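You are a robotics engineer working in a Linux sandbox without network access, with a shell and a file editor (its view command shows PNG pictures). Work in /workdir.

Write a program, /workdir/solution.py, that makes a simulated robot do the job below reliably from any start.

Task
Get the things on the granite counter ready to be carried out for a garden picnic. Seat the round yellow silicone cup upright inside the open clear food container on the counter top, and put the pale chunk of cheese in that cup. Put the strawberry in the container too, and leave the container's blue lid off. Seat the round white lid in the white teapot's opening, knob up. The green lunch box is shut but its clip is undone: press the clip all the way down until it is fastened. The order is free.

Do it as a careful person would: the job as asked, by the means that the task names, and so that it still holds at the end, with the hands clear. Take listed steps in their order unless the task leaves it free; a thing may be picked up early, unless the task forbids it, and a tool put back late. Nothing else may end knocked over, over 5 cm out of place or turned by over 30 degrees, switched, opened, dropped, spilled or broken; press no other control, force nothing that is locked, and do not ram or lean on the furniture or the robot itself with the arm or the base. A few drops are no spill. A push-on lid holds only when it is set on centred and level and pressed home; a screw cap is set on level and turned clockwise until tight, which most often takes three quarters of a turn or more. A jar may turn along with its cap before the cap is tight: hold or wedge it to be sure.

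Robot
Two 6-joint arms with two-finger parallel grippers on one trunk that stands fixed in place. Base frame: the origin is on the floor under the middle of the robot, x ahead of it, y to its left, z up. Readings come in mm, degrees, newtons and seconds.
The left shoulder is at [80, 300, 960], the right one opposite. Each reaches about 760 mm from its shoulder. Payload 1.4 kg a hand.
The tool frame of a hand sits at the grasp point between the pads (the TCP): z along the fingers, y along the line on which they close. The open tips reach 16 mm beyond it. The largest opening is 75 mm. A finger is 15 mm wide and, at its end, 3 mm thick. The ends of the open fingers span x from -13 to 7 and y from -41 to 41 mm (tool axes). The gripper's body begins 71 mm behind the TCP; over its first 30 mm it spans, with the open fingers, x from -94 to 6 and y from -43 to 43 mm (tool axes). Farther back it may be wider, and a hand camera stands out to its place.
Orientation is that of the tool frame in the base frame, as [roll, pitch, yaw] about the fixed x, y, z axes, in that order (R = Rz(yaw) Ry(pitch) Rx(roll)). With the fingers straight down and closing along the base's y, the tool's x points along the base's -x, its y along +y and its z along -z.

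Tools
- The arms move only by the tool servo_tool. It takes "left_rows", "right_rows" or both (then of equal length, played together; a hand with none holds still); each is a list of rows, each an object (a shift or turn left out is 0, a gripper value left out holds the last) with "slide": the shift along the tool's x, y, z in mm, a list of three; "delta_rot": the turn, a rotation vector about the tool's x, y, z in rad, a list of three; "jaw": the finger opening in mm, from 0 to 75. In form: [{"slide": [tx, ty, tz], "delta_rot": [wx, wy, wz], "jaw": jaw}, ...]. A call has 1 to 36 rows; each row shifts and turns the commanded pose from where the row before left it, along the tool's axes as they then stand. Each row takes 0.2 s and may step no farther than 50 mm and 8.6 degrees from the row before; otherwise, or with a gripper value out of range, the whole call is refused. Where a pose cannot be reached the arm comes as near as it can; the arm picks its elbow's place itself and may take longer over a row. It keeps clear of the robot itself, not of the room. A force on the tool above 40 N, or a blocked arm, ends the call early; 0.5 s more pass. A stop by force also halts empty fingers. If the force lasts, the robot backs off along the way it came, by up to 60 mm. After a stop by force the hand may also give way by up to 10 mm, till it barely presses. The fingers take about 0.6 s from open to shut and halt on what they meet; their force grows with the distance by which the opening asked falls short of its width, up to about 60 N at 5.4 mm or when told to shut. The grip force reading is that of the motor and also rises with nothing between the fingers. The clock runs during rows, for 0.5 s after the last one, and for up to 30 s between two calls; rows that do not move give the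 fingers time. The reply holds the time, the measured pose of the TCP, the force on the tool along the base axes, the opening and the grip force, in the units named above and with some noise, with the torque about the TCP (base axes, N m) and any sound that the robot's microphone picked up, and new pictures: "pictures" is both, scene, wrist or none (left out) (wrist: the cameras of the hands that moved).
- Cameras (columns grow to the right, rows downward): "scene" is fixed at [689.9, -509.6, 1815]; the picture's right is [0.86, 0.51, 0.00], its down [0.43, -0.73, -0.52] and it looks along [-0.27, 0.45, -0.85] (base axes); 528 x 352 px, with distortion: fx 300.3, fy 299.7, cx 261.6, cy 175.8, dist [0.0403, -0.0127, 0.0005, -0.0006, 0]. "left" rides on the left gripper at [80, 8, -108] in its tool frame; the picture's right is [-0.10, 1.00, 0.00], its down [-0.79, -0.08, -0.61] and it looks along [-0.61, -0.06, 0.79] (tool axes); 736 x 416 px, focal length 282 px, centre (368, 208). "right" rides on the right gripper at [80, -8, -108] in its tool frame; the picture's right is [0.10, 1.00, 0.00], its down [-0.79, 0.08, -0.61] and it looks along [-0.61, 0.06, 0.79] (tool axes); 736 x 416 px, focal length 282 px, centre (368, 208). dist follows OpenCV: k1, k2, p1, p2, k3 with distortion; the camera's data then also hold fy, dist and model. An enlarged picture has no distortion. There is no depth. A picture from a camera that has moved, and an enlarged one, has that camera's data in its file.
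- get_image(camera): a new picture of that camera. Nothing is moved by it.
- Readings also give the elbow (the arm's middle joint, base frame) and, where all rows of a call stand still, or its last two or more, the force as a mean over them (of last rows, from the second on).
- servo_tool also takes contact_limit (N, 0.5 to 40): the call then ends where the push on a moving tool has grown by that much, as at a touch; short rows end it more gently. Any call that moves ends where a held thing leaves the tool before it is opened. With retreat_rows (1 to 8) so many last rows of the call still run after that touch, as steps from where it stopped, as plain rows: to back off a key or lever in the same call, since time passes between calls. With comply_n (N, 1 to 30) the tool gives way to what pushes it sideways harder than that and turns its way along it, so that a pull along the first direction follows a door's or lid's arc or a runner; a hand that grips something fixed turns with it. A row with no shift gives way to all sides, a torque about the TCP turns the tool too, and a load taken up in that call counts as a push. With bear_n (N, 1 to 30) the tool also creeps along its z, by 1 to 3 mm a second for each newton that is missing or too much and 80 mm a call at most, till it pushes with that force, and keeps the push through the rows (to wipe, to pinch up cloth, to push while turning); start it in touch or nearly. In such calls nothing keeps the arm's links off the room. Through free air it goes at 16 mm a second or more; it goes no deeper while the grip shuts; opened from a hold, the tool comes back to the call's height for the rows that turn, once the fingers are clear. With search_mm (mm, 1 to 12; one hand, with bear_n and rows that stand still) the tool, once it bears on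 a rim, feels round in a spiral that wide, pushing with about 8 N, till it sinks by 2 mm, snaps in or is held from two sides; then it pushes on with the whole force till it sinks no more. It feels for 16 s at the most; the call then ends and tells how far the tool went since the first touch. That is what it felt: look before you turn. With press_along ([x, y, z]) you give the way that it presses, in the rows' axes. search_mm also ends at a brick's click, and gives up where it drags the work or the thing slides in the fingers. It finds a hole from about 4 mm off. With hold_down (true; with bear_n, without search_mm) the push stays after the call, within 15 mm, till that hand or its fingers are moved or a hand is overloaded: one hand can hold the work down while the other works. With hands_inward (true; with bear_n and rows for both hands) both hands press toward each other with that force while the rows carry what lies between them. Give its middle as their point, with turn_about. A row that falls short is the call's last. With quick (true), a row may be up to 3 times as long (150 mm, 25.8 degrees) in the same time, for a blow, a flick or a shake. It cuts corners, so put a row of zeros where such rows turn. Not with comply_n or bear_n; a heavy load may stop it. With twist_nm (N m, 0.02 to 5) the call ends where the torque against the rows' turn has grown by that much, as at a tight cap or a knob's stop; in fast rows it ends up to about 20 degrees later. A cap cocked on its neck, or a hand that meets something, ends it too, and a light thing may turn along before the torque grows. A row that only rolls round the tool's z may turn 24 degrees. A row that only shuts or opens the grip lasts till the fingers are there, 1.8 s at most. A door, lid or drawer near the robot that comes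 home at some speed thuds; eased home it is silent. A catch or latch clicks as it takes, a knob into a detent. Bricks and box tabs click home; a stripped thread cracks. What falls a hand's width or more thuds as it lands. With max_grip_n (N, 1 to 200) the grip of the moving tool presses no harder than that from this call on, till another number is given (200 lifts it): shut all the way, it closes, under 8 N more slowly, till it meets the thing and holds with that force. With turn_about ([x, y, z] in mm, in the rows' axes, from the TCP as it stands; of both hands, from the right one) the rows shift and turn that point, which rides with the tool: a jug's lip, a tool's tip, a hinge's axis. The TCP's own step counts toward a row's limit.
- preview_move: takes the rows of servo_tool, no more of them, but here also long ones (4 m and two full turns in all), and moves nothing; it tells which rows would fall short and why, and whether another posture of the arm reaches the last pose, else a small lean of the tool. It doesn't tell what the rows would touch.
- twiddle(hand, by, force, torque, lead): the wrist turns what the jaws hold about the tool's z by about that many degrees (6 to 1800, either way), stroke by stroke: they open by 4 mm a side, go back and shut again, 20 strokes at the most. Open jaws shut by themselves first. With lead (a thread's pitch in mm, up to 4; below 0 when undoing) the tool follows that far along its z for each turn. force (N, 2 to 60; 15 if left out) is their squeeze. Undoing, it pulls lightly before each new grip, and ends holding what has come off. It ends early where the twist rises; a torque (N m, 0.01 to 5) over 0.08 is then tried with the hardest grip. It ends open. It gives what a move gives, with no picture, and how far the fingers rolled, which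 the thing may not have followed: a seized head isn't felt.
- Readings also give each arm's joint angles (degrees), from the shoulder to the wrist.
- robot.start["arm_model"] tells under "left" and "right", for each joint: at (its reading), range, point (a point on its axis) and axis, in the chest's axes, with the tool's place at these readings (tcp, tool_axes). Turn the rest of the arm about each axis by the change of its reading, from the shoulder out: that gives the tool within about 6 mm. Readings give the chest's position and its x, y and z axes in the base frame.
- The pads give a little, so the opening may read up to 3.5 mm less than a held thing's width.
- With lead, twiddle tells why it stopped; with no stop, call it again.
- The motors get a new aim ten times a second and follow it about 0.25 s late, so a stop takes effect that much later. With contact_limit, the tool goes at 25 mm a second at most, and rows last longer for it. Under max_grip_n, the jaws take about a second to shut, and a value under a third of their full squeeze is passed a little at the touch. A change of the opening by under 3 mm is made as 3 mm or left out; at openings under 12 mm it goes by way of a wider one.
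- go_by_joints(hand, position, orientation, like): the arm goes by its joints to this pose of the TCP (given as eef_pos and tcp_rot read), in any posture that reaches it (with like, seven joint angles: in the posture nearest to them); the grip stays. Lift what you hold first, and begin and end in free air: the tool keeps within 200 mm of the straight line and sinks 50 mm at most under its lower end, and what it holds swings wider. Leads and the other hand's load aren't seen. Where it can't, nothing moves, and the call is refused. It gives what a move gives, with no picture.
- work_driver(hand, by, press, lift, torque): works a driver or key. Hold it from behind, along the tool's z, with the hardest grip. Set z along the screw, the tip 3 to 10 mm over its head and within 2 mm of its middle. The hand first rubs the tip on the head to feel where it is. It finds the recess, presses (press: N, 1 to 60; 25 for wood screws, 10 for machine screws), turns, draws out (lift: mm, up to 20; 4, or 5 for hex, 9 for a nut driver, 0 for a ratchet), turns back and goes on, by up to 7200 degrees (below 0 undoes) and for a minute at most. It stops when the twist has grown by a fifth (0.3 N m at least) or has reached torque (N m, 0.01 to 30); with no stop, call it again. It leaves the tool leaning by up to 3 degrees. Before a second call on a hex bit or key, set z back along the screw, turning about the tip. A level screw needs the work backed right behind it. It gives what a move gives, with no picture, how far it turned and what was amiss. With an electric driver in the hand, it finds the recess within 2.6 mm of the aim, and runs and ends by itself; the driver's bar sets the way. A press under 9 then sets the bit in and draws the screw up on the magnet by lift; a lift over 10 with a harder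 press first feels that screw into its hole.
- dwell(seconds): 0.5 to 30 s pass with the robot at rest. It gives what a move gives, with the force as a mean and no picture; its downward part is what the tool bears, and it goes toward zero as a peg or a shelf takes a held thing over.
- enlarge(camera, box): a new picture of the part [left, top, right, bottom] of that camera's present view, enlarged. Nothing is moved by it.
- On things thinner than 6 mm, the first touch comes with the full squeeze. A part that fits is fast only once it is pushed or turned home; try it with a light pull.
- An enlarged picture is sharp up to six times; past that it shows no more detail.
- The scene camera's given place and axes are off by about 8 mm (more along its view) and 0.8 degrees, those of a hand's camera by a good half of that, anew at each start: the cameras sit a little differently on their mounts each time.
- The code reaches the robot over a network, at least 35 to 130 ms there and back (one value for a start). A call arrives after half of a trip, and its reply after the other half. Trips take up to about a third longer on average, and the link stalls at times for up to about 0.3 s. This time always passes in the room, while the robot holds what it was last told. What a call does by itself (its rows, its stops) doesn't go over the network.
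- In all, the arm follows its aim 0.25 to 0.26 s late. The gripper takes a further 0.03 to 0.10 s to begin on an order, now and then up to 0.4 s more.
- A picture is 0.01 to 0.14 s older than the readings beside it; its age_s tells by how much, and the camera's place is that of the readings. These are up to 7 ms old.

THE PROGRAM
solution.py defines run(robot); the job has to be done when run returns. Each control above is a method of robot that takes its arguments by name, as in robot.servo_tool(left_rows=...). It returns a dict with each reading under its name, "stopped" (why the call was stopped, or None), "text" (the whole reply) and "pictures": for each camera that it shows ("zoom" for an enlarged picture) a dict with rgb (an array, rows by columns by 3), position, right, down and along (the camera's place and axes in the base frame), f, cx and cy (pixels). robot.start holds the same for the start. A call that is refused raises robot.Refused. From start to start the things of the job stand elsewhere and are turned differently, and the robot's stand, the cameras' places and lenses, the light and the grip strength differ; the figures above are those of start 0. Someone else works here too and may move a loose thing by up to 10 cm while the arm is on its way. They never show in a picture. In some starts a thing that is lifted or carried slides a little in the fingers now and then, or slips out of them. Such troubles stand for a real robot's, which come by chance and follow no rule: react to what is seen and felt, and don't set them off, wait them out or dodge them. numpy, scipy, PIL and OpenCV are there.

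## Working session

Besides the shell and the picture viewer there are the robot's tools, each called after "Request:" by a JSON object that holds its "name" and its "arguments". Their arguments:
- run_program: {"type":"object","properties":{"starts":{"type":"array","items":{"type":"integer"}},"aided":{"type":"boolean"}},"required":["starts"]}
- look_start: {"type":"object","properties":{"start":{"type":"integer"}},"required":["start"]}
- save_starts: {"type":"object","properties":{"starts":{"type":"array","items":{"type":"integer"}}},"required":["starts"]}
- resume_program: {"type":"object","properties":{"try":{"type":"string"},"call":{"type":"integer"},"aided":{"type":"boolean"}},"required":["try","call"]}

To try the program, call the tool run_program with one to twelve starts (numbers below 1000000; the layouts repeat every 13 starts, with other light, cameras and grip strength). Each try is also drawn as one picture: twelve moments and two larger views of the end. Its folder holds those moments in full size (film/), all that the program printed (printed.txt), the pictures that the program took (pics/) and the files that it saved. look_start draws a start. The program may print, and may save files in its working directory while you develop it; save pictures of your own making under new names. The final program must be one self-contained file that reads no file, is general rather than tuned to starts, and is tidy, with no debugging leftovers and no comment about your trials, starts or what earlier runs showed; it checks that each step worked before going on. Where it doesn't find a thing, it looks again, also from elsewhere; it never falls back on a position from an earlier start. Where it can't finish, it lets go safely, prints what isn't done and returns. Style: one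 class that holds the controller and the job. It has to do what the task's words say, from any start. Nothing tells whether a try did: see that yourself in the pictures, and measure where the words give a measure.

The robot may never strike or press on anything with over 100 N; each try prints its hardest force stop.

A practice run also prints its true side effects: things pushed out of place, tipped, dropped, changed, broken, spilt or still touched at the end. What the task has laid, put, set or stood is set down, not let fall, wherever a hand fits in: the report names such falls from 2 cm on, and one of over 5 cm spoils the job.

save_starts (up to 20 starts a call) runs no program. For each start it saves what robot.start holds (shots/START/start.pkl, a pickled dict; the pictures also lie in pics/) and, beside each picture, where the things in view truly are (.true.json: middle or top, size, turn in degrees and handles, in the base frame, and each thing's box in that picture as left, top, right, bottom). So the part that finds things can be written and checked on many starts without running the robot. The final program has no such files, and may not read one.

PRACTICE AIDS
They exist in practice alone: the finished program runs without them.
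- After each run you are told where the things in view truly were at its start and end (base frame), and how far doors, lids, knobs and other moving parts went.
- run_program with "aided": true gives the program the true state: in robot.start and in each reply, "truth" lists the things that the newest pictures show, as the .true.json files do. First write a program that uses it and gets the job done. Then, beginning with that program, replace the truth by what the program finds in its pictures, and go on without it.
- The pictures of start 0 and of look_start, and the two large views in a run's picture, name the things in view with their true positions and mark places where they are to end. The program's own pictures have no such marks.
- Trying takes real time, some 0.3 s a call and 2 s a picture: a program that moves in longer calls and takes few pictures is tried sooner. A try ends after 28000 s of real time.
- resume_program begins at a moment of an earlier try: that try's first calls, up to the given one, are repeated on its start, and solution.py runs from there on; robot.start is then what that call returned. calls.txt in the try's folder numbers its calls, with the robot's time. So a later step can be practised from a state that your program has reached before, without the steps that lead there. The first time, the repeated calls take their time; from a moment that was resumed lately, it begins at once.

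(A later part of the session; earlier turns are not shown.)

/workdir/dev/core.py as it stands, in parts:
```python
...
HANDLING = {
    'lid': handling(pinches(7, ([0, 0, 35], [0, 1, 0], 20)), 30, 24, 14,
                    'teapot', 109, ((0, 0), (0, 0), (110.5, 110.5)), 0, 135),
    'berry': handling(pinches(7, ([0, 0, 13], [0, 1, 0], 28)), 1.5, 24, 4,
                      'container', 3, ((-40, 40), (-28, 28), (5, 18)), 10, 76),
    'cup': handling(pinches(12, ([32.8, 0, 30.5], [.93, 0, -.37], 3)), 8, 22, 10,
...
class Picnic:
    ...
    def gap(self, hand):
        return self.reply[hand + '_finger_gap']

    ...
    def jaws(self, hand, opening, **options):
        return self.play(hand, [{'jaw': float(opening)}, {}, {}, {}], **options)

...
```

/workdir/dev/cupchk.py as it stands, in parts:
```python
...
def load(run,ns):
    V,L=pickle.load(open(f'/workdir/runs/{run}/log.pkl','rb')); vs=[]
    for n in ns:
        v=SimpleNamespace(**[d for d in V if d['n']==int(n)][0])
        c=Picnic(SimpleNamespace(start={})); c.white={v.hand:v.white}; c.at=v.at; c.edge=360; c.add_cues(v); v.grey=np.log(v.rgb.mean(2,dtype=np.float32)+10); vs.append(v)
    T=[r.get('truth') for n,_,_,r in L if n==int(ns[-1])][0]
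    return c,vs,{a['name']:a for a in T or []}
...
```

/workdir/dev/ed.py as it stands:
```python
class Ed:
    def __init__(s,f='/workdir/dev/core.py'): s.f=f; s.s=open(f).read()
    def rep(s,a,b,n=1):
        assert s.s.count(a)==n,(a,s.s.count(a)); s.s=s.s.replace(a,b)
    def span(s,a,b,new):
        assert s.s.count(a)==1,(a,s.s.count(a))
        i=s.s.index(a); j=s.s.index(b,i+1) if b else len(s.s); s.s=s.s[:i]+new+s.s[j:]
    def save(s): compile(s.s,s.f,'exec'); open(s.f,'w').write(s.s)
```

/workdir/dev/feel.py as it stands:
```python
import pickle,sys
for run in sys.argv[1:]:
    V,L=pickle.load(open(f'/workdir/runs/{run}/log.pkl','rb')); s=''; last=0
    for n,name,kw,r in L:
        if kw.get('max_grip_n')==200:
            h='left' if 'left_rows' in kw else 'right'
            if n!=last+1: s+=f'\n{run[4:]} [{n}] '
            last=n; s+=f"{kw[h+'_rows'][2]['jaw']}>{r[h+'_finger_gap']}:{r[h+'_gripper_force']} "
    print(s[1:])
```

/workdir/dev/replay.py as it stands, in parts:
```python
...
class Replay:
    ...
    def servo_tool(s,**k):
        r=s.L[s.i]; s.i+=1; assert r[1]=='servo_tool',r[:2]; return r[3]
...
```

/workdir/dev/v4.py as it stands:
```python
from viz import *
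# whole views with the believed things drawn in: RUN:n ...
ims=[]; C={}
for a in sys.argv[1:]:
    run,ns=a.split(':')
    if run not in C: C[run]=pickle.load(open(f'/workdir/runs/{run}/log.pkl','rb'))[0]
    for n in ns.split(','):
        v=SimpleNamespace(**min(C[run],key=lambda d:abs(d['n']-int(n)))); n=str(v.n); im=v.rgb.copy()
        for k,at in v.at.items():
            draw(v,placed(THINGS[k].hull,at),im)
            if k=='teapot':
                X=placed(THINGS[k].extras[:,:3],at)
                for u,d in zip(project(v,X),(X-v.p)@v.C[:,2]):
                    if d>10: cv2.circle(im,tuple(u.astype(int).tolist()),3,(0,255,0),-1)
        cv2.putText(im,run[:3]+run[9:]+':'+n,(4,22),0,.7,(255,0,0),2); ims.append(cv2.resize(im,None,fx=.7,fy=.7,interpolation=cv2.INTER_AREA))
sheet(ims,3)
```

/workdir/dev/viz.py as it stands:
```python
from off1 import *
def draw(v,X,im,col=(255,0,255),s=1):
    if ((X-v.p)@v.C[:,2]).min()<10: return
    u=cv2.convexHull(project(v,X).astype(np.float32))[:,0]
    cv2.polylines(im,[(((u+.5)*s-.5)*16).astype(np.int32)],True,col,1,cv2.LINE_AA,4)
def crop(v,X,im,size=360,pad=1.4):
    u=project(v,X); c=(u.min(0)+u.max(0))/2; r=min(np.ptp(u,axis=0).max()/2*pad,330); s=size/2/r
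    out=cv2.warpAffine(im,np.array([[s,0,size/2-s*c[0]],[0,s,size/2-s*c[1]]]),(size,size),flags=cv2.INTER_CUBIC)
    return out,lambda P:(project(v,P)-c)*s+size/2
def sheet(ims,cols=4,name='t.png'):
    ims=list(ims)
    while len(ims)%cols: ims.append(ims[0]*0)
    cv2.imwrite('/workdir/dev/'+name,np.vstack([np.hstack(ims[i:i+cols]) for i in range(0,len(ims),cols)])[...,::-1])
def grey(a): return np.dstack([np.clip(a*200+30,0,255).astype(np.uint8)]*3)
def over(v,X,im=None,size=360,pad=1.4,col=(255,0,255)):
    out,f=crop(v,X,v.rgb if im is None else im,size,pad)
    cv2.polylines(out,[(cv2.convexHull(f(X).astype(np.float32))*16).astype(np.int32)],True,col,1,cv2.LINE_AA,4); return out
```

```bash
cd /workdir; python3 dev/feel.py 040_start2 040_start3 040_start5 040_start12 2>&1 | cut -c1-700; grep -n "def shut\|def feel\|max_grip_n" dev/core_v7.py | head; python3 - <<'E'
import pickle,glob
for run in sorted(glob.glob('/workdir/runs/05[027]_start*')):
    try: V,L=pickle.load(open(run+'/log.pkl','rb'))
    except Exception as e: continue
    out=[]
    for i,(n,name,kw,r) in enumerate(L):
        if kw.get('max_grip_n') in(1.5,2.5):
            h='left' if 'left_rows' in kw else 'right'
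            s=f"{kw['max_grip_n']}:"
            k=0
            for n2,name2,kw2,r2 in L[i:]:
                if name2=='servo_tool' and h+'_rows' in kw2:
                    if k and any('jaw' in x for x in kw2[h+'_rows']): break
                    if k<3 or k%5==0: s+=f" {r2[h+'_finger_gap']}/{r2[h+'_gripper_force']}"
                    k+=1
            out.append(s)
    print(run[14:],' | '.join(out))
E
```

```text
start2 [74] 29.0>28.9:0.2 28.5>28.9:0.0 28.0>28.2:1.1 27.5>27.5:2.3 
start2 [133] 39.0>38.4:0.1 38.5>38.4:0.0 38.0>38.4:0.1 37.5>37.7:2.2 
start3 [124] 29.0>29.0:0.0 28.5>29.0:0.1 28.0>28.0:0.1 27.5>28.0:0.2 27.0>27.2:1.0 26.5>26.4:2.0 
start3 [169] 29.0>28.4:0.2 28.5>28.4:0.0 28.0>27.6:0.4 27.5>27.6:0.1 27.0>26.6:0.1 26.5>26.6:0.1 26.0>25.6:0.1 25.5>25.6:0.0 25.0>24.6:0.2 24.5>24.6:0.4 24.0>23.8:1.3 23.5>22.2:5.5 
start3 [216] 29.0>29.2:0.1 28.5>28.2:0.1 28.0>28.2:0.0 27.5>27.2:0.0 27.0>27.2:0.0 26.5>26.2:0.5 26.0>26.2:0.5 25.5>25.2:0.1 25.0>25.2:0.0 24.5>24.4:0.6 24.0>24.4:0.2 23.5>23.6:1.1 23.0>23.2:2.0 
start3 [274] 29.0>29.2:0.1 28.5>28.0:0.1 28.0>28.0:0.1 27.5>27.2:0.0 27.0>27.2:0.1 26.5>26.0:0.1 26.0>26.0:0.1 25.5>25.2:0.1 25.0>25.2:0.1 24.5>24.0:0.5 24.0>24.2:0.3 23.5>23.4:1.1 23.0>21.8:5.7 
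start3 [554] 33.0>33.6:0.1 32.5>32.4:0.1 32.0>32.4:0.0 31.5>31.8:2.6 
start5 [230] 29.0>28.9:0.0 28.5>28.9:0.1 28.0>28.1:0.0 27.5>28.1:0.0 27.0>27.3:0.0 26.5>26.1:0.1 26.0>26.1:0.0 25.5>25.4:0.1 25.0>25.4:0.1 24.5>24.2:0.0 24.0>24.2:0.1 23.5>23.4:1.2 23.0>21.8:5.5 
start5 [274] 29.0>28.9:0.0 28.5>28.9:0.0 28.0>27.7:0.2 27.5>27.7:0.1 27.0>26.5:0.0 26.5>26.5:0.0 26.0>25.7:0.0 25.5>25.7:0.0 25.0>24.6:0.0 24.5>24.6:0.0 24.0>23.8:0.2 23.5>23.8:0.4 23.0>23.0:1.2 22.5>22.6:2.4 
start5 [375] 33.0>33.1:0.1 32.5>32.4:0.0 32.0>32.4:0.0 31.5>32.0:3.3 
start12 [223] 29.0>29.1:0.0 28.5>29.1:0.0 28.0>28.2:1.2 27.5>27.5:2.3 
start12 [257] 29.0>28.8:0.1 28.5>28.8:0.1 28.0>27.8:0.9 27.5>27.8:0.3 27.0>27.2:1.7 
start12 [345] 39.0>39.4:0.0 38.5>38.4:0.1 38.0>38.4:0.1 37.5>37.8:2.4 
1127:            return self.jaws(hand, 0, max_grip_n=how.squeeze)
1129:            self.play(hand, [{'jaw': opening + 4}, {}, {'jaw': opening}, {}, {}], max_grip_n=200)
1133:    def feels_held(self):
050_start1 1.5: 27.8/1.2 27.8/1.0 27.8/1.1 27.8/1.1 27.8/0.5 27.8/1.5 | 2.5: 31.6/5.9 31.6/6.2 31.6/6.2 31.6/6.3 31.6/6.8
050_start12 1.5: 27.2/1.7 27.2/2.0 27.2/1.9 27.2/1.5 | 1.5: 27.2/1.3 27.2/1.2 27.2/1.4 27.2/1.6 | 2.5: 37.8/6.1 37.8/6.5 37.8/5.9 37.8/6.0 37.8/5.6 37.8/6.0
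050_start4 1.5: 25.9/5.1 25.9/4.8 25.9/5.0 25.9/5.2 25.9/4.7 | 2.5: 31.6/6.7 31.6/7.1 31.6/7.0 31.6/6.9 31.6/6.7
050_start6 1.5: 27.5/2.9 27.5/2.8 27.5/2.4 27.5/2.2 27.5/2.4 | 2.5: 31.8/2.3 31.8/2.7 31.8/3.5 31.8/3.3 31.8/3.4
052_start26 1.5: 28.3/1.4 28.3/1.3 28.3/1.5 28.3/1.7 28.3/1.3 | 2.5: 37.9/4.5 37.9/3.9 37.9/4.0 37.9/3.6 37.9/3.5
052_start28 1.5: 25.8/4.3 25.8/4.1 25.8/3.7 25.8/4.5 25.8/4.6 | 2.5: 37.8/3.7 37.8/4.1 37.8/4.3 37.8/4.4 37.8/4.1
052_start29 1.5: 24.3/17.4 24.2/4.6 24.2/4.7 24.2/4.7 | 2.5: 31.8/2.4 31.8/2.2 31.8/2.4 31.8/2.7 31.8/2.3
052_start31 1.5: 27.1/1.1 27.1/1.3 27.1/0.5 27.1/1.0 27.1/0.8 | 2.5: 31.7/5.8 31.7/5.7 31.7/5.8 31.7/5.7 31.7/5.9
052_start33 1.5: 24.7/4.0 24.7/3.7 24.7/4.4 24.7/4.2 | 2.5: 31.9/1.9 31.9/2.9 31.9/2.2 31.9/2.4
052_start35 1.5: 24.8/4.1 24.8/3.9 24.8/4.3 24.8/3.6 | 2.5: 37.6/4.7 37.6/5.2 37.6/5.8 37.6/5.4
052_start36 1.5: 25.1/4.8 25.1/4.4 25.1/4.8 25.1/4.7 25.1/4.4 | 2.5: 31.9/3.8 31.9/3.9 31.9/3.8 31.9/4.2 31.9/3.8
052_start38 1.5: 27.2/1.7 27.2/1.8 27.2/2.1 27.2/1.8 27.2/1.6 | 1.5: 27.0/0.9 27.0/1.2 27.0/1.4 27.0/1.1 27.0/0.9 27.0/1.3 | 2.5: 37.8/2.9 37.8/3.7 37.8/3.2 37.8/3.1 37.8/3.6 37.8/3.0 37.8/3.6 37.8/3.1
057_start40 1.5: 27.2/2.2 27.2/2.1 27.2/2.2 27.2/2.5 | 2.5: 31.6/5.7 31.6/6.7 31.6/6.5 31.6/5.9
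057_start41 1.5: 23.8/12.7 22.3/4.5 22.3/4.7 22.3/4.9 | 2.5: 37.6/6.4 37.6/6.6 37.6/6.7 37.6/7.0 37.6/6.2 37.6/7.1 37.6/6.8 37.6/7.1
057_start42 1.5: 25.7/3.5 25.7/3.5 25.7/4.3 25.7/3.3 25.7/3.3 25.7/3.4 | 2.5: 32.0/3.0 32.0/3.5 32.0/3.2 32.0/3.7 32.0/3.0
057_start43 1.5: 27.0/1.4 27.0/1.1 27.0/1.2 27.0/1.4 | 2.5: 31.9/3.0 31.9/3.0 31.9/3.5 31.9/3.0 31.9/3.0
057_start44 1.5: 27.2/1.1 27.2/1.2 27.2/1.0 27.2/0.4 | 2.5: 31.7/6.1 31.7/5.6 31.7/6.0 31.7/5.8
057_start45 1.5: 27.5/2.8 27.5/2.3 27.5/2.4 27.5/2.3 | 2.5: 31.6/5.9 31.6/5.4 31.6/6.3 31.6/6.2
057_start47 1.5: 23.4/4.7 23.4/5.4 23.4/4.8 23.4/5.1 23.4/4.8 | 2.5: 31.8/3.3 31.8/3.0 31.8/3.1 31.8/2.9 31.8/2.4
057_start50 1.5: 28.2/1.5 28.2/1.1 28.2/0.8 28.2/1.0 28.2/1.1 | 2.5: 37.6/5.0 37.6/5.6 37.6/4.9 37.6/5.5 37.6/4.8
057_start51 1.5: 28.1/1.0 28.1/1.0 28.1/1.2 28.1/1.3 | 1.5: 25.8/5.1 25.8/4.3 25.8/4.1 25.8/4.5 | 2.5: 37.7/6.2 37.7/6.3 37.7/5.7 37.7/5.7 37.7/5.9
057_start64 1.5: 27.0/2.3 27.0/2.8 27.0/2.2 27.0/1.6 | 1.5: 25.7/4.6 25.7/4.6 25.7/4.2 25.7/4.9 25.7/4.2 | 2.5: 38.1/3.1 37.8/2.4 37.8/2.8 37.8/2.4
```

View /workdir/runs/059_start47/z.png

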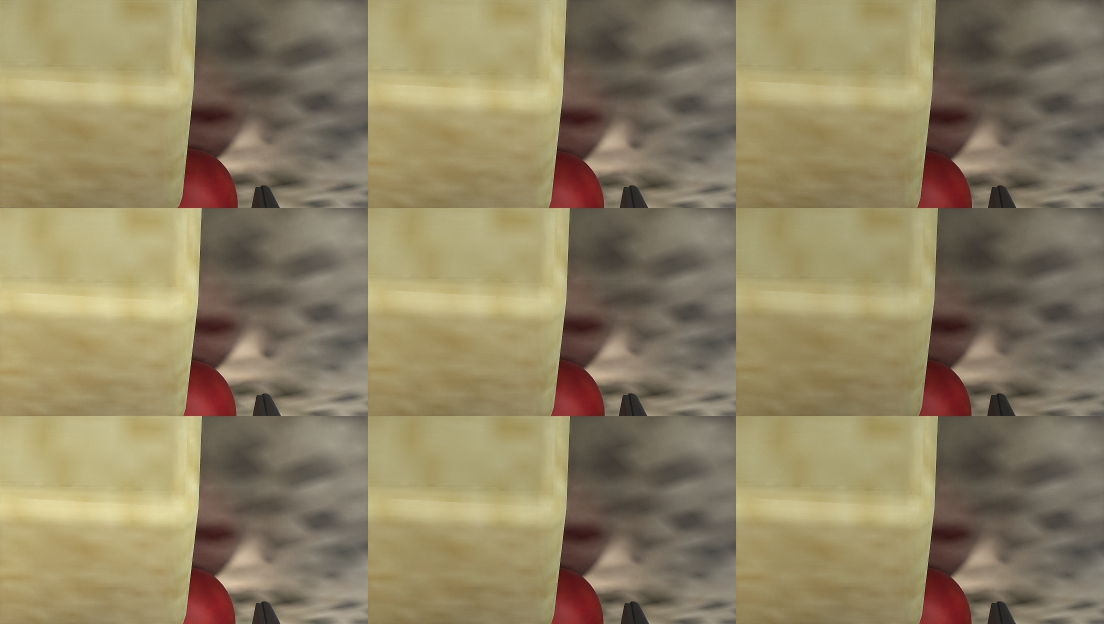

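```bash
cd /workdir; python3 - <<'E'
import pickle,glob,numpy as np
F=[];stops={}
for run in sorted(glob.glob('/workdir/runs/05[027]_start*')):
    try: V,L=pickle.load(open(run+'/log.pkl','rb'))
    except Exception as e: continue
    last={'left':75,'right':75}
    for i,(n,name,kw,r) in enumerate(L):
        for h in last:
            for x in kw.get(h+'_rows',[]):
                if 'jaw' in x: last[h]=x['jaw']
            if name=='servo_tool' and 20<last[h]<60: F.append(r[h+'_gripper_force'])
        if r.get('stopped') and 'left the tool' in r['stopped']: print(run[14:],n,r['stopped'],r['left_finger_gap'],r['right_finger_gap'],r['left_gripper_force'],r['right_gripper_force'])
F=np.array(F);print(len(F),[(v,int((np.abs(F-v)<.01).sum())) for v in np.arange(0,1.01,.1).round(1)],(F>1).sum())
print([k for k in L[5][3]], L[5][1]); print([ (name,[k for k in r][:30]) for n,name,kw,r in L if name=='get_image'][:1])
E
python3 dev/putstat.py $(cd runs; ls -d 05[027]_*) 2>&1 | cut -c1-200; cat dev/putstat.py
```

```text
2813 [(np.float64(0.0), 1327), (np.float64(0.1), 1297), (np.float64(0.2), 183), (np.float64(0.3), 5), (np.float64(0.4), 0), (np.float64(0.5), 0), (np.float64(0.6), 1), (np.float64(0.7), 0), (np.float64(0.8), 0), (np.float64(0.9), 0), (np.float64(1.0), 0)] 0
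['stopped', 'text', 't', 'left_eef_pos', 'left_tcp_rot', 'left_force', 'left_mean force', 'left_moment', 'left_finger_gap', 'left_gripper_force', 'left_joint angles', 'left_elbow', 'right_eef_pos', 'right_tcp_rot', 'right_force', 'right_mean force', 'right_moment', 'right_finger_gap', 'right_gripper_force', 'right_joint angles', 'right_elbow', "left joints allow a turn about the tool's z of", 'chest position', 'chest axes', 'truth'] servo_tool
[('get_image', ['stopped', 'text', 'taken', 'truth'])]
from lab import *
import sys,glob,re
for f in sorted(sum([glob.glob(f'/workdir/runs/{r}_start*/log.pkl') for r in sys.argv[1:]],[])):
    V,L=pickle.load(open(f,'rb')); txt=open(f[:-3]+'txt').read()
    for name in('berry','cup','cheese'):
        D=[v for v in V if v['held'] and v['held']['name']==name]
        if not D: continue
        n=D[-1]['n']; n0=D[-2]['n']
        def T(k,what):
            for m,_,_,r in L[k-1:]:
                for t in r.get('truth',[]):
                    if t['name']==NAME[what]: return t
        def c(k,what): return np.array(T(k,what)['centre'])
        print(f.split('/')[3],name,n,'z down',c(n,name)[2],'tilt',T(n,name)['tilt'],'cont moved: descent',(c(n,'container')-c(n0,'container'))[:2],'open',(c(n+1,'container')-c(n,'container')),'lift',(c(n+5,'container')-c(n+1,'container'))[:2],'thing after',(c(n+5,name)-c(n,name)),T(n+5,name)['tilt'])
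```

```bash
cd /workdir; cp dev/core.py dev/core_v9.py; cat > dev/e11.py <<'E'
from ed import Ed
e=Ed()
e.rep("""        self.jaws(hand, 0, max_grip_n=how.squeeze)
        place =""","""        self.shut(hand, how.squeeze, width)
        place =""")
e.rep("""    def feels_held(self):
        return max(self.held.width - 10, .6) < self.gap(self.held.hand) < self.held.width + 10
""","""    def shut(self, hand, squeeze, width):
        \"\"\"Close the fingers with a force; on what bears none, only a little under its width, till they feel it.\"\"\"
        if squeeze:
            self.jaws(hand, 0, max_grip_n=squeeze)
            return
        for dent in (1.3, 2.2, 3.1):
            self.jaws(hand, width + 8, max_grip_n=200)
            self.jaws(hand, width - dent)
            if self.grip_force(hand) > .8:
                return

    def grip_force(self, hand):
        return np.mean([self.robot.servo_tool(**{hand + '_rows': [{}]})[hand + '_gripper_force'] for _ in range(3)])

    def feels_held(self):
        held = self.held
        if not HANDLING[held.name].squeeze:
            return self.reply[held.hand + '_gripper_force'] > .45 or self.grip_force(held.hand) > .22
        return max(held.width - 10, .6) < self.gap(held.hand) < held.width + 10
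""")
e.rep("""[0, 1, 0], 28)), 1.5, 24, 4,""","""[0, 1, 0], 28)), 0, 24, 4,""")
e.save()
E
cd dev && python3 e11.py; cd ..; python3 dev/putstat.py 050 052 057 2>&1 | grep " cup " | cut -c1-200
```

```text
050_start1 cup 165 z down 943.0 tilt 5 cont moved: descent [0. 0.] open [0. 0. 0.] lift [0. 0.] thing after [ 3. -3. -9.] 0
050_start12 cup 201 z down 941.0 tilt 3 cont moved: descent [0. 0.] open [0. 0. 0.] lift [0. 0.] thing after [ 2. -1. -7.] 0
050_start4 cup 123 z down 937.0 tilt 4 cont moved: descent [0. 0.] open [0. 0. 0.] lift [0. 0.] thing after [ 0.  0. -3.] 0
050_start6 cup 118 z down 939.0 tilt 3 cont moved: descent [0. 0.] open [0. 0. 0.] lift [0. 0.] thing after [ 1. -1. -5.] 0
052_start26 cup 177 z down 937.0 tilt 9 cont moved: descent [1. 1.] open [0. 0. 0.] lift [0. 0.] thing after [ 2. -1. -3.] 0
052_start28 cup 138 z down 937.0 tilt 5 cont moved: descent [ 5. 10.] open [-1. -2.  0.] lift [0. 0.] thing after [ 2.  5. -3.] 0
052_start29 cup 126 z down 944.0 tilt 2 cont moved: descent [0. 0.] open [0. 0. 0.] lift [0. 0.] thing after [ -1.  -3. -10.] 2
052_start31 cup 134 z down 942.0 tilt 5 cont moved: descent [0. 0.] open [0. 0. 0.] lift [0. 0.] thing after [ 9. -2. -8.] 1
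052_start33 cup 128 z down 936.0 tilt 2 cont moved: descent [  1. -19.] open [-3.  3.  3.] lift [-2.  2.] thing after [-14.   3.  -2.] 0
052_start35 cup 115 z down 937.0 tilt 5 cont moved: descent [3. 0.] open [0. 0. 0.] lift [0. 0.] thing after [ 0.  2. -3.] 0
052_start36 cup 124 z down 939.0 tilt 4 cont moved: descent [0. 0.] open [0. 0. 0.] lift [0. 0.] thing after [ 1.  0. -5.] 0
052_start38 cup 197 z down 940.0 tilt 5 cont moved: descent [0. 0.] open [0. 0. 0.] lift [0. 0.] thing after [ 6. -6. -6.] 0
057_start40 cup 130 z down 939.0 tilt 7 cont moved: descent [0. 0.] open [0. 0. 0.] lift [0. 0.] thing after [-1. -3. -5.] 0
057_start41 cup 130 z down 937.0 tilt 4 cont moved: descent [1. 1.] open [1. 2. 0.] lift [0. 0.] thing after [ 2. 11. -1.] 7
057_start42 cup 184 z down 942.0 tilt 5 cont moved: descent [0. 0.] open [0. 0. 0.] lift [0. 0.] thing after [ 1. -1. -8.] 0
057_start43 cup 253 z down 941.0 tilt 2 cont moved: descent [0. 0.] open [0. 0. 0.] lift [0. 0.] thing after [ 1. -1. -7.] 0
057_start44 cup 122 z down 938.0 tilt 5 cont moved: descent [0. 0.] open [0. 0. 0.] lift [0. 0.] thing after [ 3.  2. -4.] 0
057_start45 cup 115 z down 937.0 tilt 2 cont moved: descent [2. 0.] open [0. 0. 0.] lift [0. 0.] thing after [ 0. -1. -3.] 0
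057_start47 cup 132 z down 937.0 tilt 5 cont moved: descent [21.  0.] open [-3.  2.  0.] lift [0. 0.] thing after [ 0.  1. -3.] 0
057_start50 cup 136 z down 946.0 tilt 2 cont moved: descent [0. 1.] open [0. 0. 0.] lift [0. 0.] thing after [ -1.  -1. -12.] 0
057_start51 cup 219 z down 941.0 tilt 3 cont moved: descent [0. 0.] open [0. 0. 0.] lift [0. 0.] thing after [ 2. -1. -7.] 0
057_start64 cup 192 z down 946.0 tilt 12 cont moved: descent [0. 0.] open [0. 0. 0.] lift [0. 1.] thing after [  2.   1. -12.] 0
```

```bash
cd /workdir; grep -n -A22 "^cup namespace" runs/057_start47/log.txt | cut -c1-220; python3 dev/rows.py 057_start47 118 136 2>&1 | cut -c1-200; cat dev/tr.py
```

```text
56:cup namespace(risk=np.float64(1.8265230641488612), hand='left', pinch=np.int64(13), yaw=np.float64(220.0), goal=array([ 561.2,  -58.9,  923.1,   -2.1,    1.5, -176.4]))
57- [102] look left 387 moved [-0.7  0.4 -0.8] at [ 489.1   87.2 1023.9] tilt 36
58-   take cup [535.   99.2 929.2] [  0.   0. 220.] d [-0.2  0.2  0. ] sup 0.85 fill 0.94 TRUE [537. 102. 930.] -162.0 0
59- [104] look left 355 moved [-0.7  0.6 -0.1] at [503.6  79.4 978.7] tilt 39
60-   take cup [629.1  99.3 929.2] [  0.   0. 220.] d [94.   0.1  0. ] sup 0.63 fill 0.91 TRUE [631. 102. 930.] -161.0 0
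61-TROUBLE the cup is not where it was
62- [108] look left 292 moved [ 1.1 -0.8  0.7] at [ 458.4  -13.6 1055. ] tilt 40
63-   locate container [543.5 -47.2 942.8] [  0.    0.  176.6] d [0.4 0.5 0. ] sup 0.79 TRUE [544. -44. 943.] -4.0 0
64- [110] look left 282 moved [-0.3  0.1 -0.1] at [ 440.4   83.1 1036.3] tilt 43
65-   locate cup [629.5  99.3 929.2] [0. 0. 0.] d [94.2  0.3  0. ] sup 0.78 TRUE [631. 102. 930.] -161.0 0
66:cup namespace(risk=np.float64(2.6921602623774397), hand='left', pinch=np.int64(17), yaw=np.float64(240.0), goal=array([ 559.5,  -57.5,  924. ,   -3.2,    3.1, -152.3]))
67- [112] look left 267 moved [ 0.3 -0.2  0.2] at [ 571.8   78.4 1029.1] tilt 43
68-   take cup [629.2  99.3 929.2] [  0.   0. 240.] d [-0.2  0.   0. ] sup 0.84 fill 0.94 TRUE [631. 102. 930.] -161.0 0
69- [115] look left 337 moved [-0.3  0.3  0.5] at [606.4  71.6 974.4] tilt 47
70-   take cup [629.   99.3 929.2] [  0.   0. 240.] d [-0.2 -0.   0. ] sup 0.73 fill 0.95 TRUE [631. 102. 930.] -161.0 0
71- [117] look left 243 moved [-0.3 -0.2 -0.3] at [607.8  72.3 948.1] tilt 44
72-   take cup [628.9  99.2 929.2] [  0.   0. 240.] d [-0.1 -0.1  0. ] sup 0.68 fill 0.93 TRUE [631. 102. 930.] -161.0 0
73-   shut cup gap 5.2 5.9 TRUE [631. 100. 932.] -161.0 3
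74- [121] look left 301 moved [ 0.2  0.2 -0.6] at [607.6  73.6 982.7] tilt 47
75-   hold [-2.7  0.  -3.2  0.   1.4  0.   0.2]
76-   in hand cup [628.3  99.2 968.1] [  -0.8   -1.6 -119.4] d [-1.8 -0.8  3.8] sup 0.73 fill 0.71 gap 5.2 6.6 TRUE [631. 100. 967.] -160.0 3
77-   put risk 3.1560053118215974 [-19.4   6.    9. ]
78- [123] look left 326 moved [ 0.7  0.8 -0. ] at [ 512.4    1.6 1038.1] tilt 41
79-   hold [0.1 0.  0.1 0.  0.7 0.  0.2]
80-   in hand cup [ 544.4   -1.5 1021.8] [   4.7    2.  -179. ] d [ 0.   0.4 -0.1] sup 0.91 fill 0.71 gap 5.2 6.5 TRUE [ 544.    0. 1020.] 140.0 4
81-   host container [543.4 -47.8 942.8] [  0.    0.  176.2] d [-0.1 -0.6  0. ] sup 0.81 fill 0.80 gap 5.2 6.5 TRUE [544. -44. 943.] -4.0 0
82- [126] look left 327 moved [ 0.  -0.3  0.8] at [ 528.7  -48.  1022.7] tilt 50
83-   hold [-0.   0.  -0.   0.   0.1  0.   0.2]
84-   in hand cup [ 561.4  -53.8 1008.8] [  -3.4   -1.  -179.9] d [-0.   0.1  0. ] sup 0.95 fill 0.71 gap 5.2 6.4 TRUE [ 561.  -53. 1008.] 139.0 5
85-   host container [543.7 -47.3 942.8] [  0.   0. 178.] d [ 0.1 -0.1  0. ] sup 0.71 fill 0.31 gap 5.2 6.4 TRUE [544. -44. 943.] -4.0 0
86- [128] look left 349 moved [ 0.   0.1 -0.5] at [531.6 -49.8 988.1] tilt 47
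87-   hold [ 0.   0.   0.   0.  -0.   0.   0.2]
88-   in hand cup [563.4 -55.1 972.1] [  -1.4    2.2 -179.9] d [ 0. -0. -0.] sup 0.91 fill 0.71 gap 5.2 6.6 TRUE [562. -54. 971.] 139.0 3
118 4 asked [0. 0. 0.] [0. 0. 0.] went [ 0.5  0.5 -0.5] [ 0.1  0.2 -0. ] F [-6.2  3.  -0.3] t 226.5
119 5 asked [-1.   0.6 36.9] [-1.8 -3.2  0. ] went [-0.7  0.6 20.8] [-0.9 -1.6 -0. ] F [ 1.1 -2.5 -1.8] t 228.2
120 2 asked [-0.9  0.2 16.9] [-0.8 -1.5 -0. ] went [-0.4  0.2 16.6] [-0.8 -1.5  0. ] F [ 3.5 -2.  -0.4] t 229.2
122 16 asked [-97.2 -80.3  52.1] [  8.2   3.  -60.4] went [-96.6 -77.7  52.6] [  8.5   3.3 -59.9] F [ 6.6 -2.3  2.1] t 233.9
124 5 asked [ 14.7 -48.1 -12.8] [-8.2 -2.9 -1.2] went [ 12.6 -46.2   1.6] [-9.1 -4.4 -1.5] F [-2.2  2.3 -0.9] t 236.3
125 1 asked [  2.1  -1.9 -14.4] [1.  1.6 0.2] went [  1.2  -3.2 -15.7] [0.8 1.7 0.1] F [-10.3   7.   -4.1] t 237.2
127 4 asked [  4.2  -0.5 -37.5] [2.2 3.2 0.1] went [  3.9  -1.2 -35.2] [2.  3.2 0.1] F [-2.5  1.9  0.6] t 239.4
129 8 asked [  0.5   0.5 -33.4] [1.9 2.9 0.1] went [  0.3  -0.7 -34. ] [ 1.8  3.1 -0.1] F [-3.8  3.6  2.7] t 242.4
130 1 asked [1.3 1.  0.5] [-0.1 -0.1  0.2] went [ 1.5 -0.2  1.3] [-0.3 -0.2 -0. ] F [-5.1  4.  -2.2] t 243.2
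131 1 asked [ 0.3  1.8 -0.8] [0.1 0.1 0.2] went [ 0.3  0.4 -0.1] [0. 0. 0.] F [-4.9  2.1 -0.7] t 244.0
133 4 asked [0. 0. 0.] [0. 0. 0.] went [ 1.  -0.1  1.7] [ 0.  -0.2  0.2] F [-5.4  3.8 -0.5] t 245.7
134 2 asked [-2.5 -2.  21.8] [-1.2 -1.8 -0.3] went [-1.8 -0.6  1.9] [ 0.1 -0.1 -0.1] F [-3.4  1.6 -4.1] t 246.8
135 2 asked [-2.7 -2.1 20.6] [-1.1 -1.7 -0.3] went [-1.7 -0.7 25.2] [-1.4 -2.2 -0.2] F [ 4.1 -2.2  0.6] t 247.8
136 5 asked [-3.3  2.5 40.9] [-2.3 -3.4  0. ] went [-3.8  2.8 38.1] [-2.  -3.3  0. ] F [ 2.8 -1.2 -0.3] t 249.4
from lab import *
import sys
V,L=pickle.load(open(f'/workdir/runs/{sys.argv[1]}/log.pkl','rb')); a,b=int(sys.argv[2]),int(sys.argv[3]); names=[NAME[n] for n in sys.argv[4:]]
for n,name,kw,r in L:
    if a<=n<=b and r.get('truth'): print(n,name,[(t['name'][:6],t['centre'],t.get('yaw'),t.get('tilt')) for t in r['truth'] if t['name'] in names])
```

```bash
cd /workdir; sed -n 86,112p runs/057_start47/log.txt | cut -c1-220; cd dev; python3 tr.py 057_start47 126 140 cup container berry; python3 v4.py 057_start47:128,132 >/dev/null 2>&1
```

```text
 [128] look left 349 moved [ 0.   0.1 -0.5] at [531.6 -49.8 988.1] tilt 47
   hold [ 0.   0.   0.   0.  -0.   0.   0.2]
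   in hand cup [563.4 -55.1 972.1] [  -1.4    2.2 -179.9] d [ 0. -0. -0.] sup 0.91 fill 0.71 gap 5.2 6.6 TRUE [562. -54. 971.] 139.0 3
   host container [543.3 -48.  942.8] [  0.    0.  177.7] d [-0.2 -0.8  0. ] sup 0.71 fill 0.51 gap 5.2 6.6 TRUE [544. -44. 943.] -4.0 0
   down cup [563.8 -56.  938.6] [   0.     5.2 -180. ] d [-0.1 -1.7  0.5] sup 0.00 gap 5.2 7.5 TRUE [562. -55. 937.] 138.0 5
 [139] look right 253 moved [-0.1  0.  -0. ] at [ 506.4  -58.9 1018.5] tilt 19
   check container [544.  -47.9 942.8] [  0.   0. 183.] d [ 0.5 -0.7  0. ] sup 0.34 TRUE [562. -42. 943.] 3.0 0
   check cup [562.4 -57.3 932.2] [   0.    0. -180.] d [-0.  -1.3  0. ] sup 0.97 fill 0.93 TRUE [562. -54. 934.] 142.0 0
mark cup call 139
cheese namespace(risk=np.float64(0.8220336909386791), hand='right', pinch=np.int64(16), yaw=np.float64(52.55674579003046), goal=array([563.2, -57.3, 940.3,  -3.8,   0.7,  17.7]))
 [141] look right 365 moved [-0.2 -0.3 -0.2] at [ 385.4   53.4 1000.2] tilt 38
   take cheese [401.9  77.4 927. ] [ 0.   0.  51.8] d [-0.  -0.1  0. ] sup 0.83 fill 0.92 TRUE [404.  82. 927.] 52.0 0
 [144] look right 291 moved [-0.1  0.1 -0. ] at [398.5  73.4 964.3] tilt 43
   take cheese [402.3  77.9 927. ] [ 0.   0.  52.4] d [0.4 0.5 0. ] sup 0.62 fill 0.94 TRUE [404.  82. 927.] 52.0 0
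 [146] look right 126 moved [-0.1  0.2 -0.3] at [398.6  73.3 939. ] tilt 40
   take cheese [402.5  78.5 927. ] [ 0.   0.  53.6] d [0.2 0.6 0. ] sup 0.66 fill 0.77 TRUE [404.  82. 927.] 52.0 0
   shut cheese gap 31.8 3.3 TRUE [404.  82. 927.] 52.0 0
 [150] look right 362 moved [ 0.3 -0.3  0.3] at [398.4  73.2 974.2] tilt 44
   hold [-0.2  0.  -0.3  0.   0.8  0.   0. ]
   in hand cheese [402.9  78.8 963. ] [ 2.3 -2.2 53.6] d [-0.2 -0.2  0.3] sup 0.75 fill 0.86 gap 31.8 3.1 TRUE [404.  82. 963.] 52.0 4
   put risk 0.6734427055464987 [-18.7  10.4  24.7]
 [152] look right 236 moved [-0.2  0.9 -0.6] at [ 516.4  -56.1 1029.3] tilt 41
   hold [0.2 0.  0.2 0.  0.5 0.  0. ]
   in hand cheese [ 522.9  -55.7 1017.5] [-0.5 -0.1  6.3] d [-0.2 -0.  -0.3] sup 0.86 fill 0.61 gap 31.8 3.2 TRUE [ 523.  -52. 1017.] 5.0 1
   host container [559.6 -52.3 942.8] [  0.    0.  168.6] d [16.  -5.1  0. ] sup 0.50 fill 0.62 gap 31.8 3.2 TRUE [562. -42. 943.] 3.0 0
 [155] look left 306 moved [-0.9 -1.1  0.2] at [ 509.8   41.6 1047.8] tilt 43
   locate container [560.8 -45.  942.8] [  0.    0.  183.5] d [17.2  2.2  0. ] sup 0.33 gap 31.8 2.9 TRUE [562. -42. 943.] 3.0 0
126 get_image [('muffin', [561.0, -53.0, 1008.0], 139.0, 5), ('food c', [544.0, -44.0, 943.0], -4.0, 0), ('strawb', [531.0, -14.0, 933.0], 96.0, 39)]
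127 servo_tool [('muffin', [562.0, -54.0, 971.0], 139.0, 3), ('food c', [544.0, -44.0, 943.0], -4.0, 0), ('strawb', [531.0, -14.0, 933.0], 96.0, 39)]
128 get_image [('muffin', [562.0, -54.0, 971.0], 139.0, 3), ('food c', [544.0, -44.0, 943.0], -4.0, 0), ('strawb', [531.0, -14.0, 933.0], 96.0, 39)]
129 servo_tool [('muffin', [562.0, -54.0, 937.0], 139.0, 3), ('food c', [549.0, -44.0, 943.0], -3.0, 0), ('strawb', [533.0, -13.0, 933.0], 96.0, 39)]
130 servo_tool [('muffin', [562.0, -55.0, 937.0], 138.0, 5), ('food c', [565.0, -44.0, 943.0], 2.0, 0), ('strawb', [544.0, -14.0, 933.0], 99.0, 39)]
131 servo_tool [('muffin', [562.0, -55.0, 937.0], 138.0, 5), ('food c', [565.0, -44.0, 943.0], 2.0, 0), ('strawb', [544.0, -14.0, 933.0], 99.0, 39)]
132 get_image [('muffin', [562.0, -55.0, 937.0], 138.0, 5), ('food c', [565.0, -44.0, 943.0], 2.0, 0), ('strawb', [544.0, -14.0, 933.0], 99.0, 39)]
133 servo_tool [('muffin', [561.0, -54.0, 934.0], 140.0, 2), ('food c', [562.0, -42.0, 943.0], 3.0, 0), ('strawb', [541.0, -13.0, 933.0], 100.0, 39)]
134 servo_tool [('muffin', [562.0, -54.0, 934.0], 140.0, 0), ('food c', [562.0, -42.0, 943.0], 3.0, 0), ('strawb', [540.0, -13.0, 933.0], 100.0, 39)]
135 servo_tool [('muffin', [562.0, -54.0, 934.0], 142.0, 0), ('food c', [562.0, -42.0, 943.0], 3.0, 0), ('strawb', [540.0, -13.0, 933.0], 100.0, 39)]
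136 servo_tool [('muffin', [562.0, -54.0, 934.0], 142.0, 0), ('food c', [562.0, -42.0, 943.0], 3.0, 0), ('strawb', [540.0, -13.0, 933.0], 100.0, 39)]
137 servo_tool [('muffin', [562.0, -54.0, 934.0], 142.0, 0), ('food c', [562.0, -42.0, 943.0], 3.0, 0), ('strawb', [540.0, -13.0, 933.0], 100.0, 39)]
138 servo_tool [('muffin', [562.0, -54.0, 934.0], 142.0, 0), ('food c', [562.0, -42.0, 943.0], 3.0, 0), ('strawb', [540.0, -13.0, 933.0], 100.0, 39)]
139 get_image [('muffin', [562.0, -54.0, 934.0], 142.0, 0), ('food c', [562.0, -42.0, 943.0], 3.0, 0), ('strawb', [540.0, -13.0, 933.0], 100.0, 39)]
140 servo_tool [('muffin', [562.0, -54.0, 934.0], 142.0, 0), ('food c', [562.0, -42.0, 943.0], 3.0, 0), ('strawb', [540.0, -13.0, 933.0], 100.0, 39)]
```

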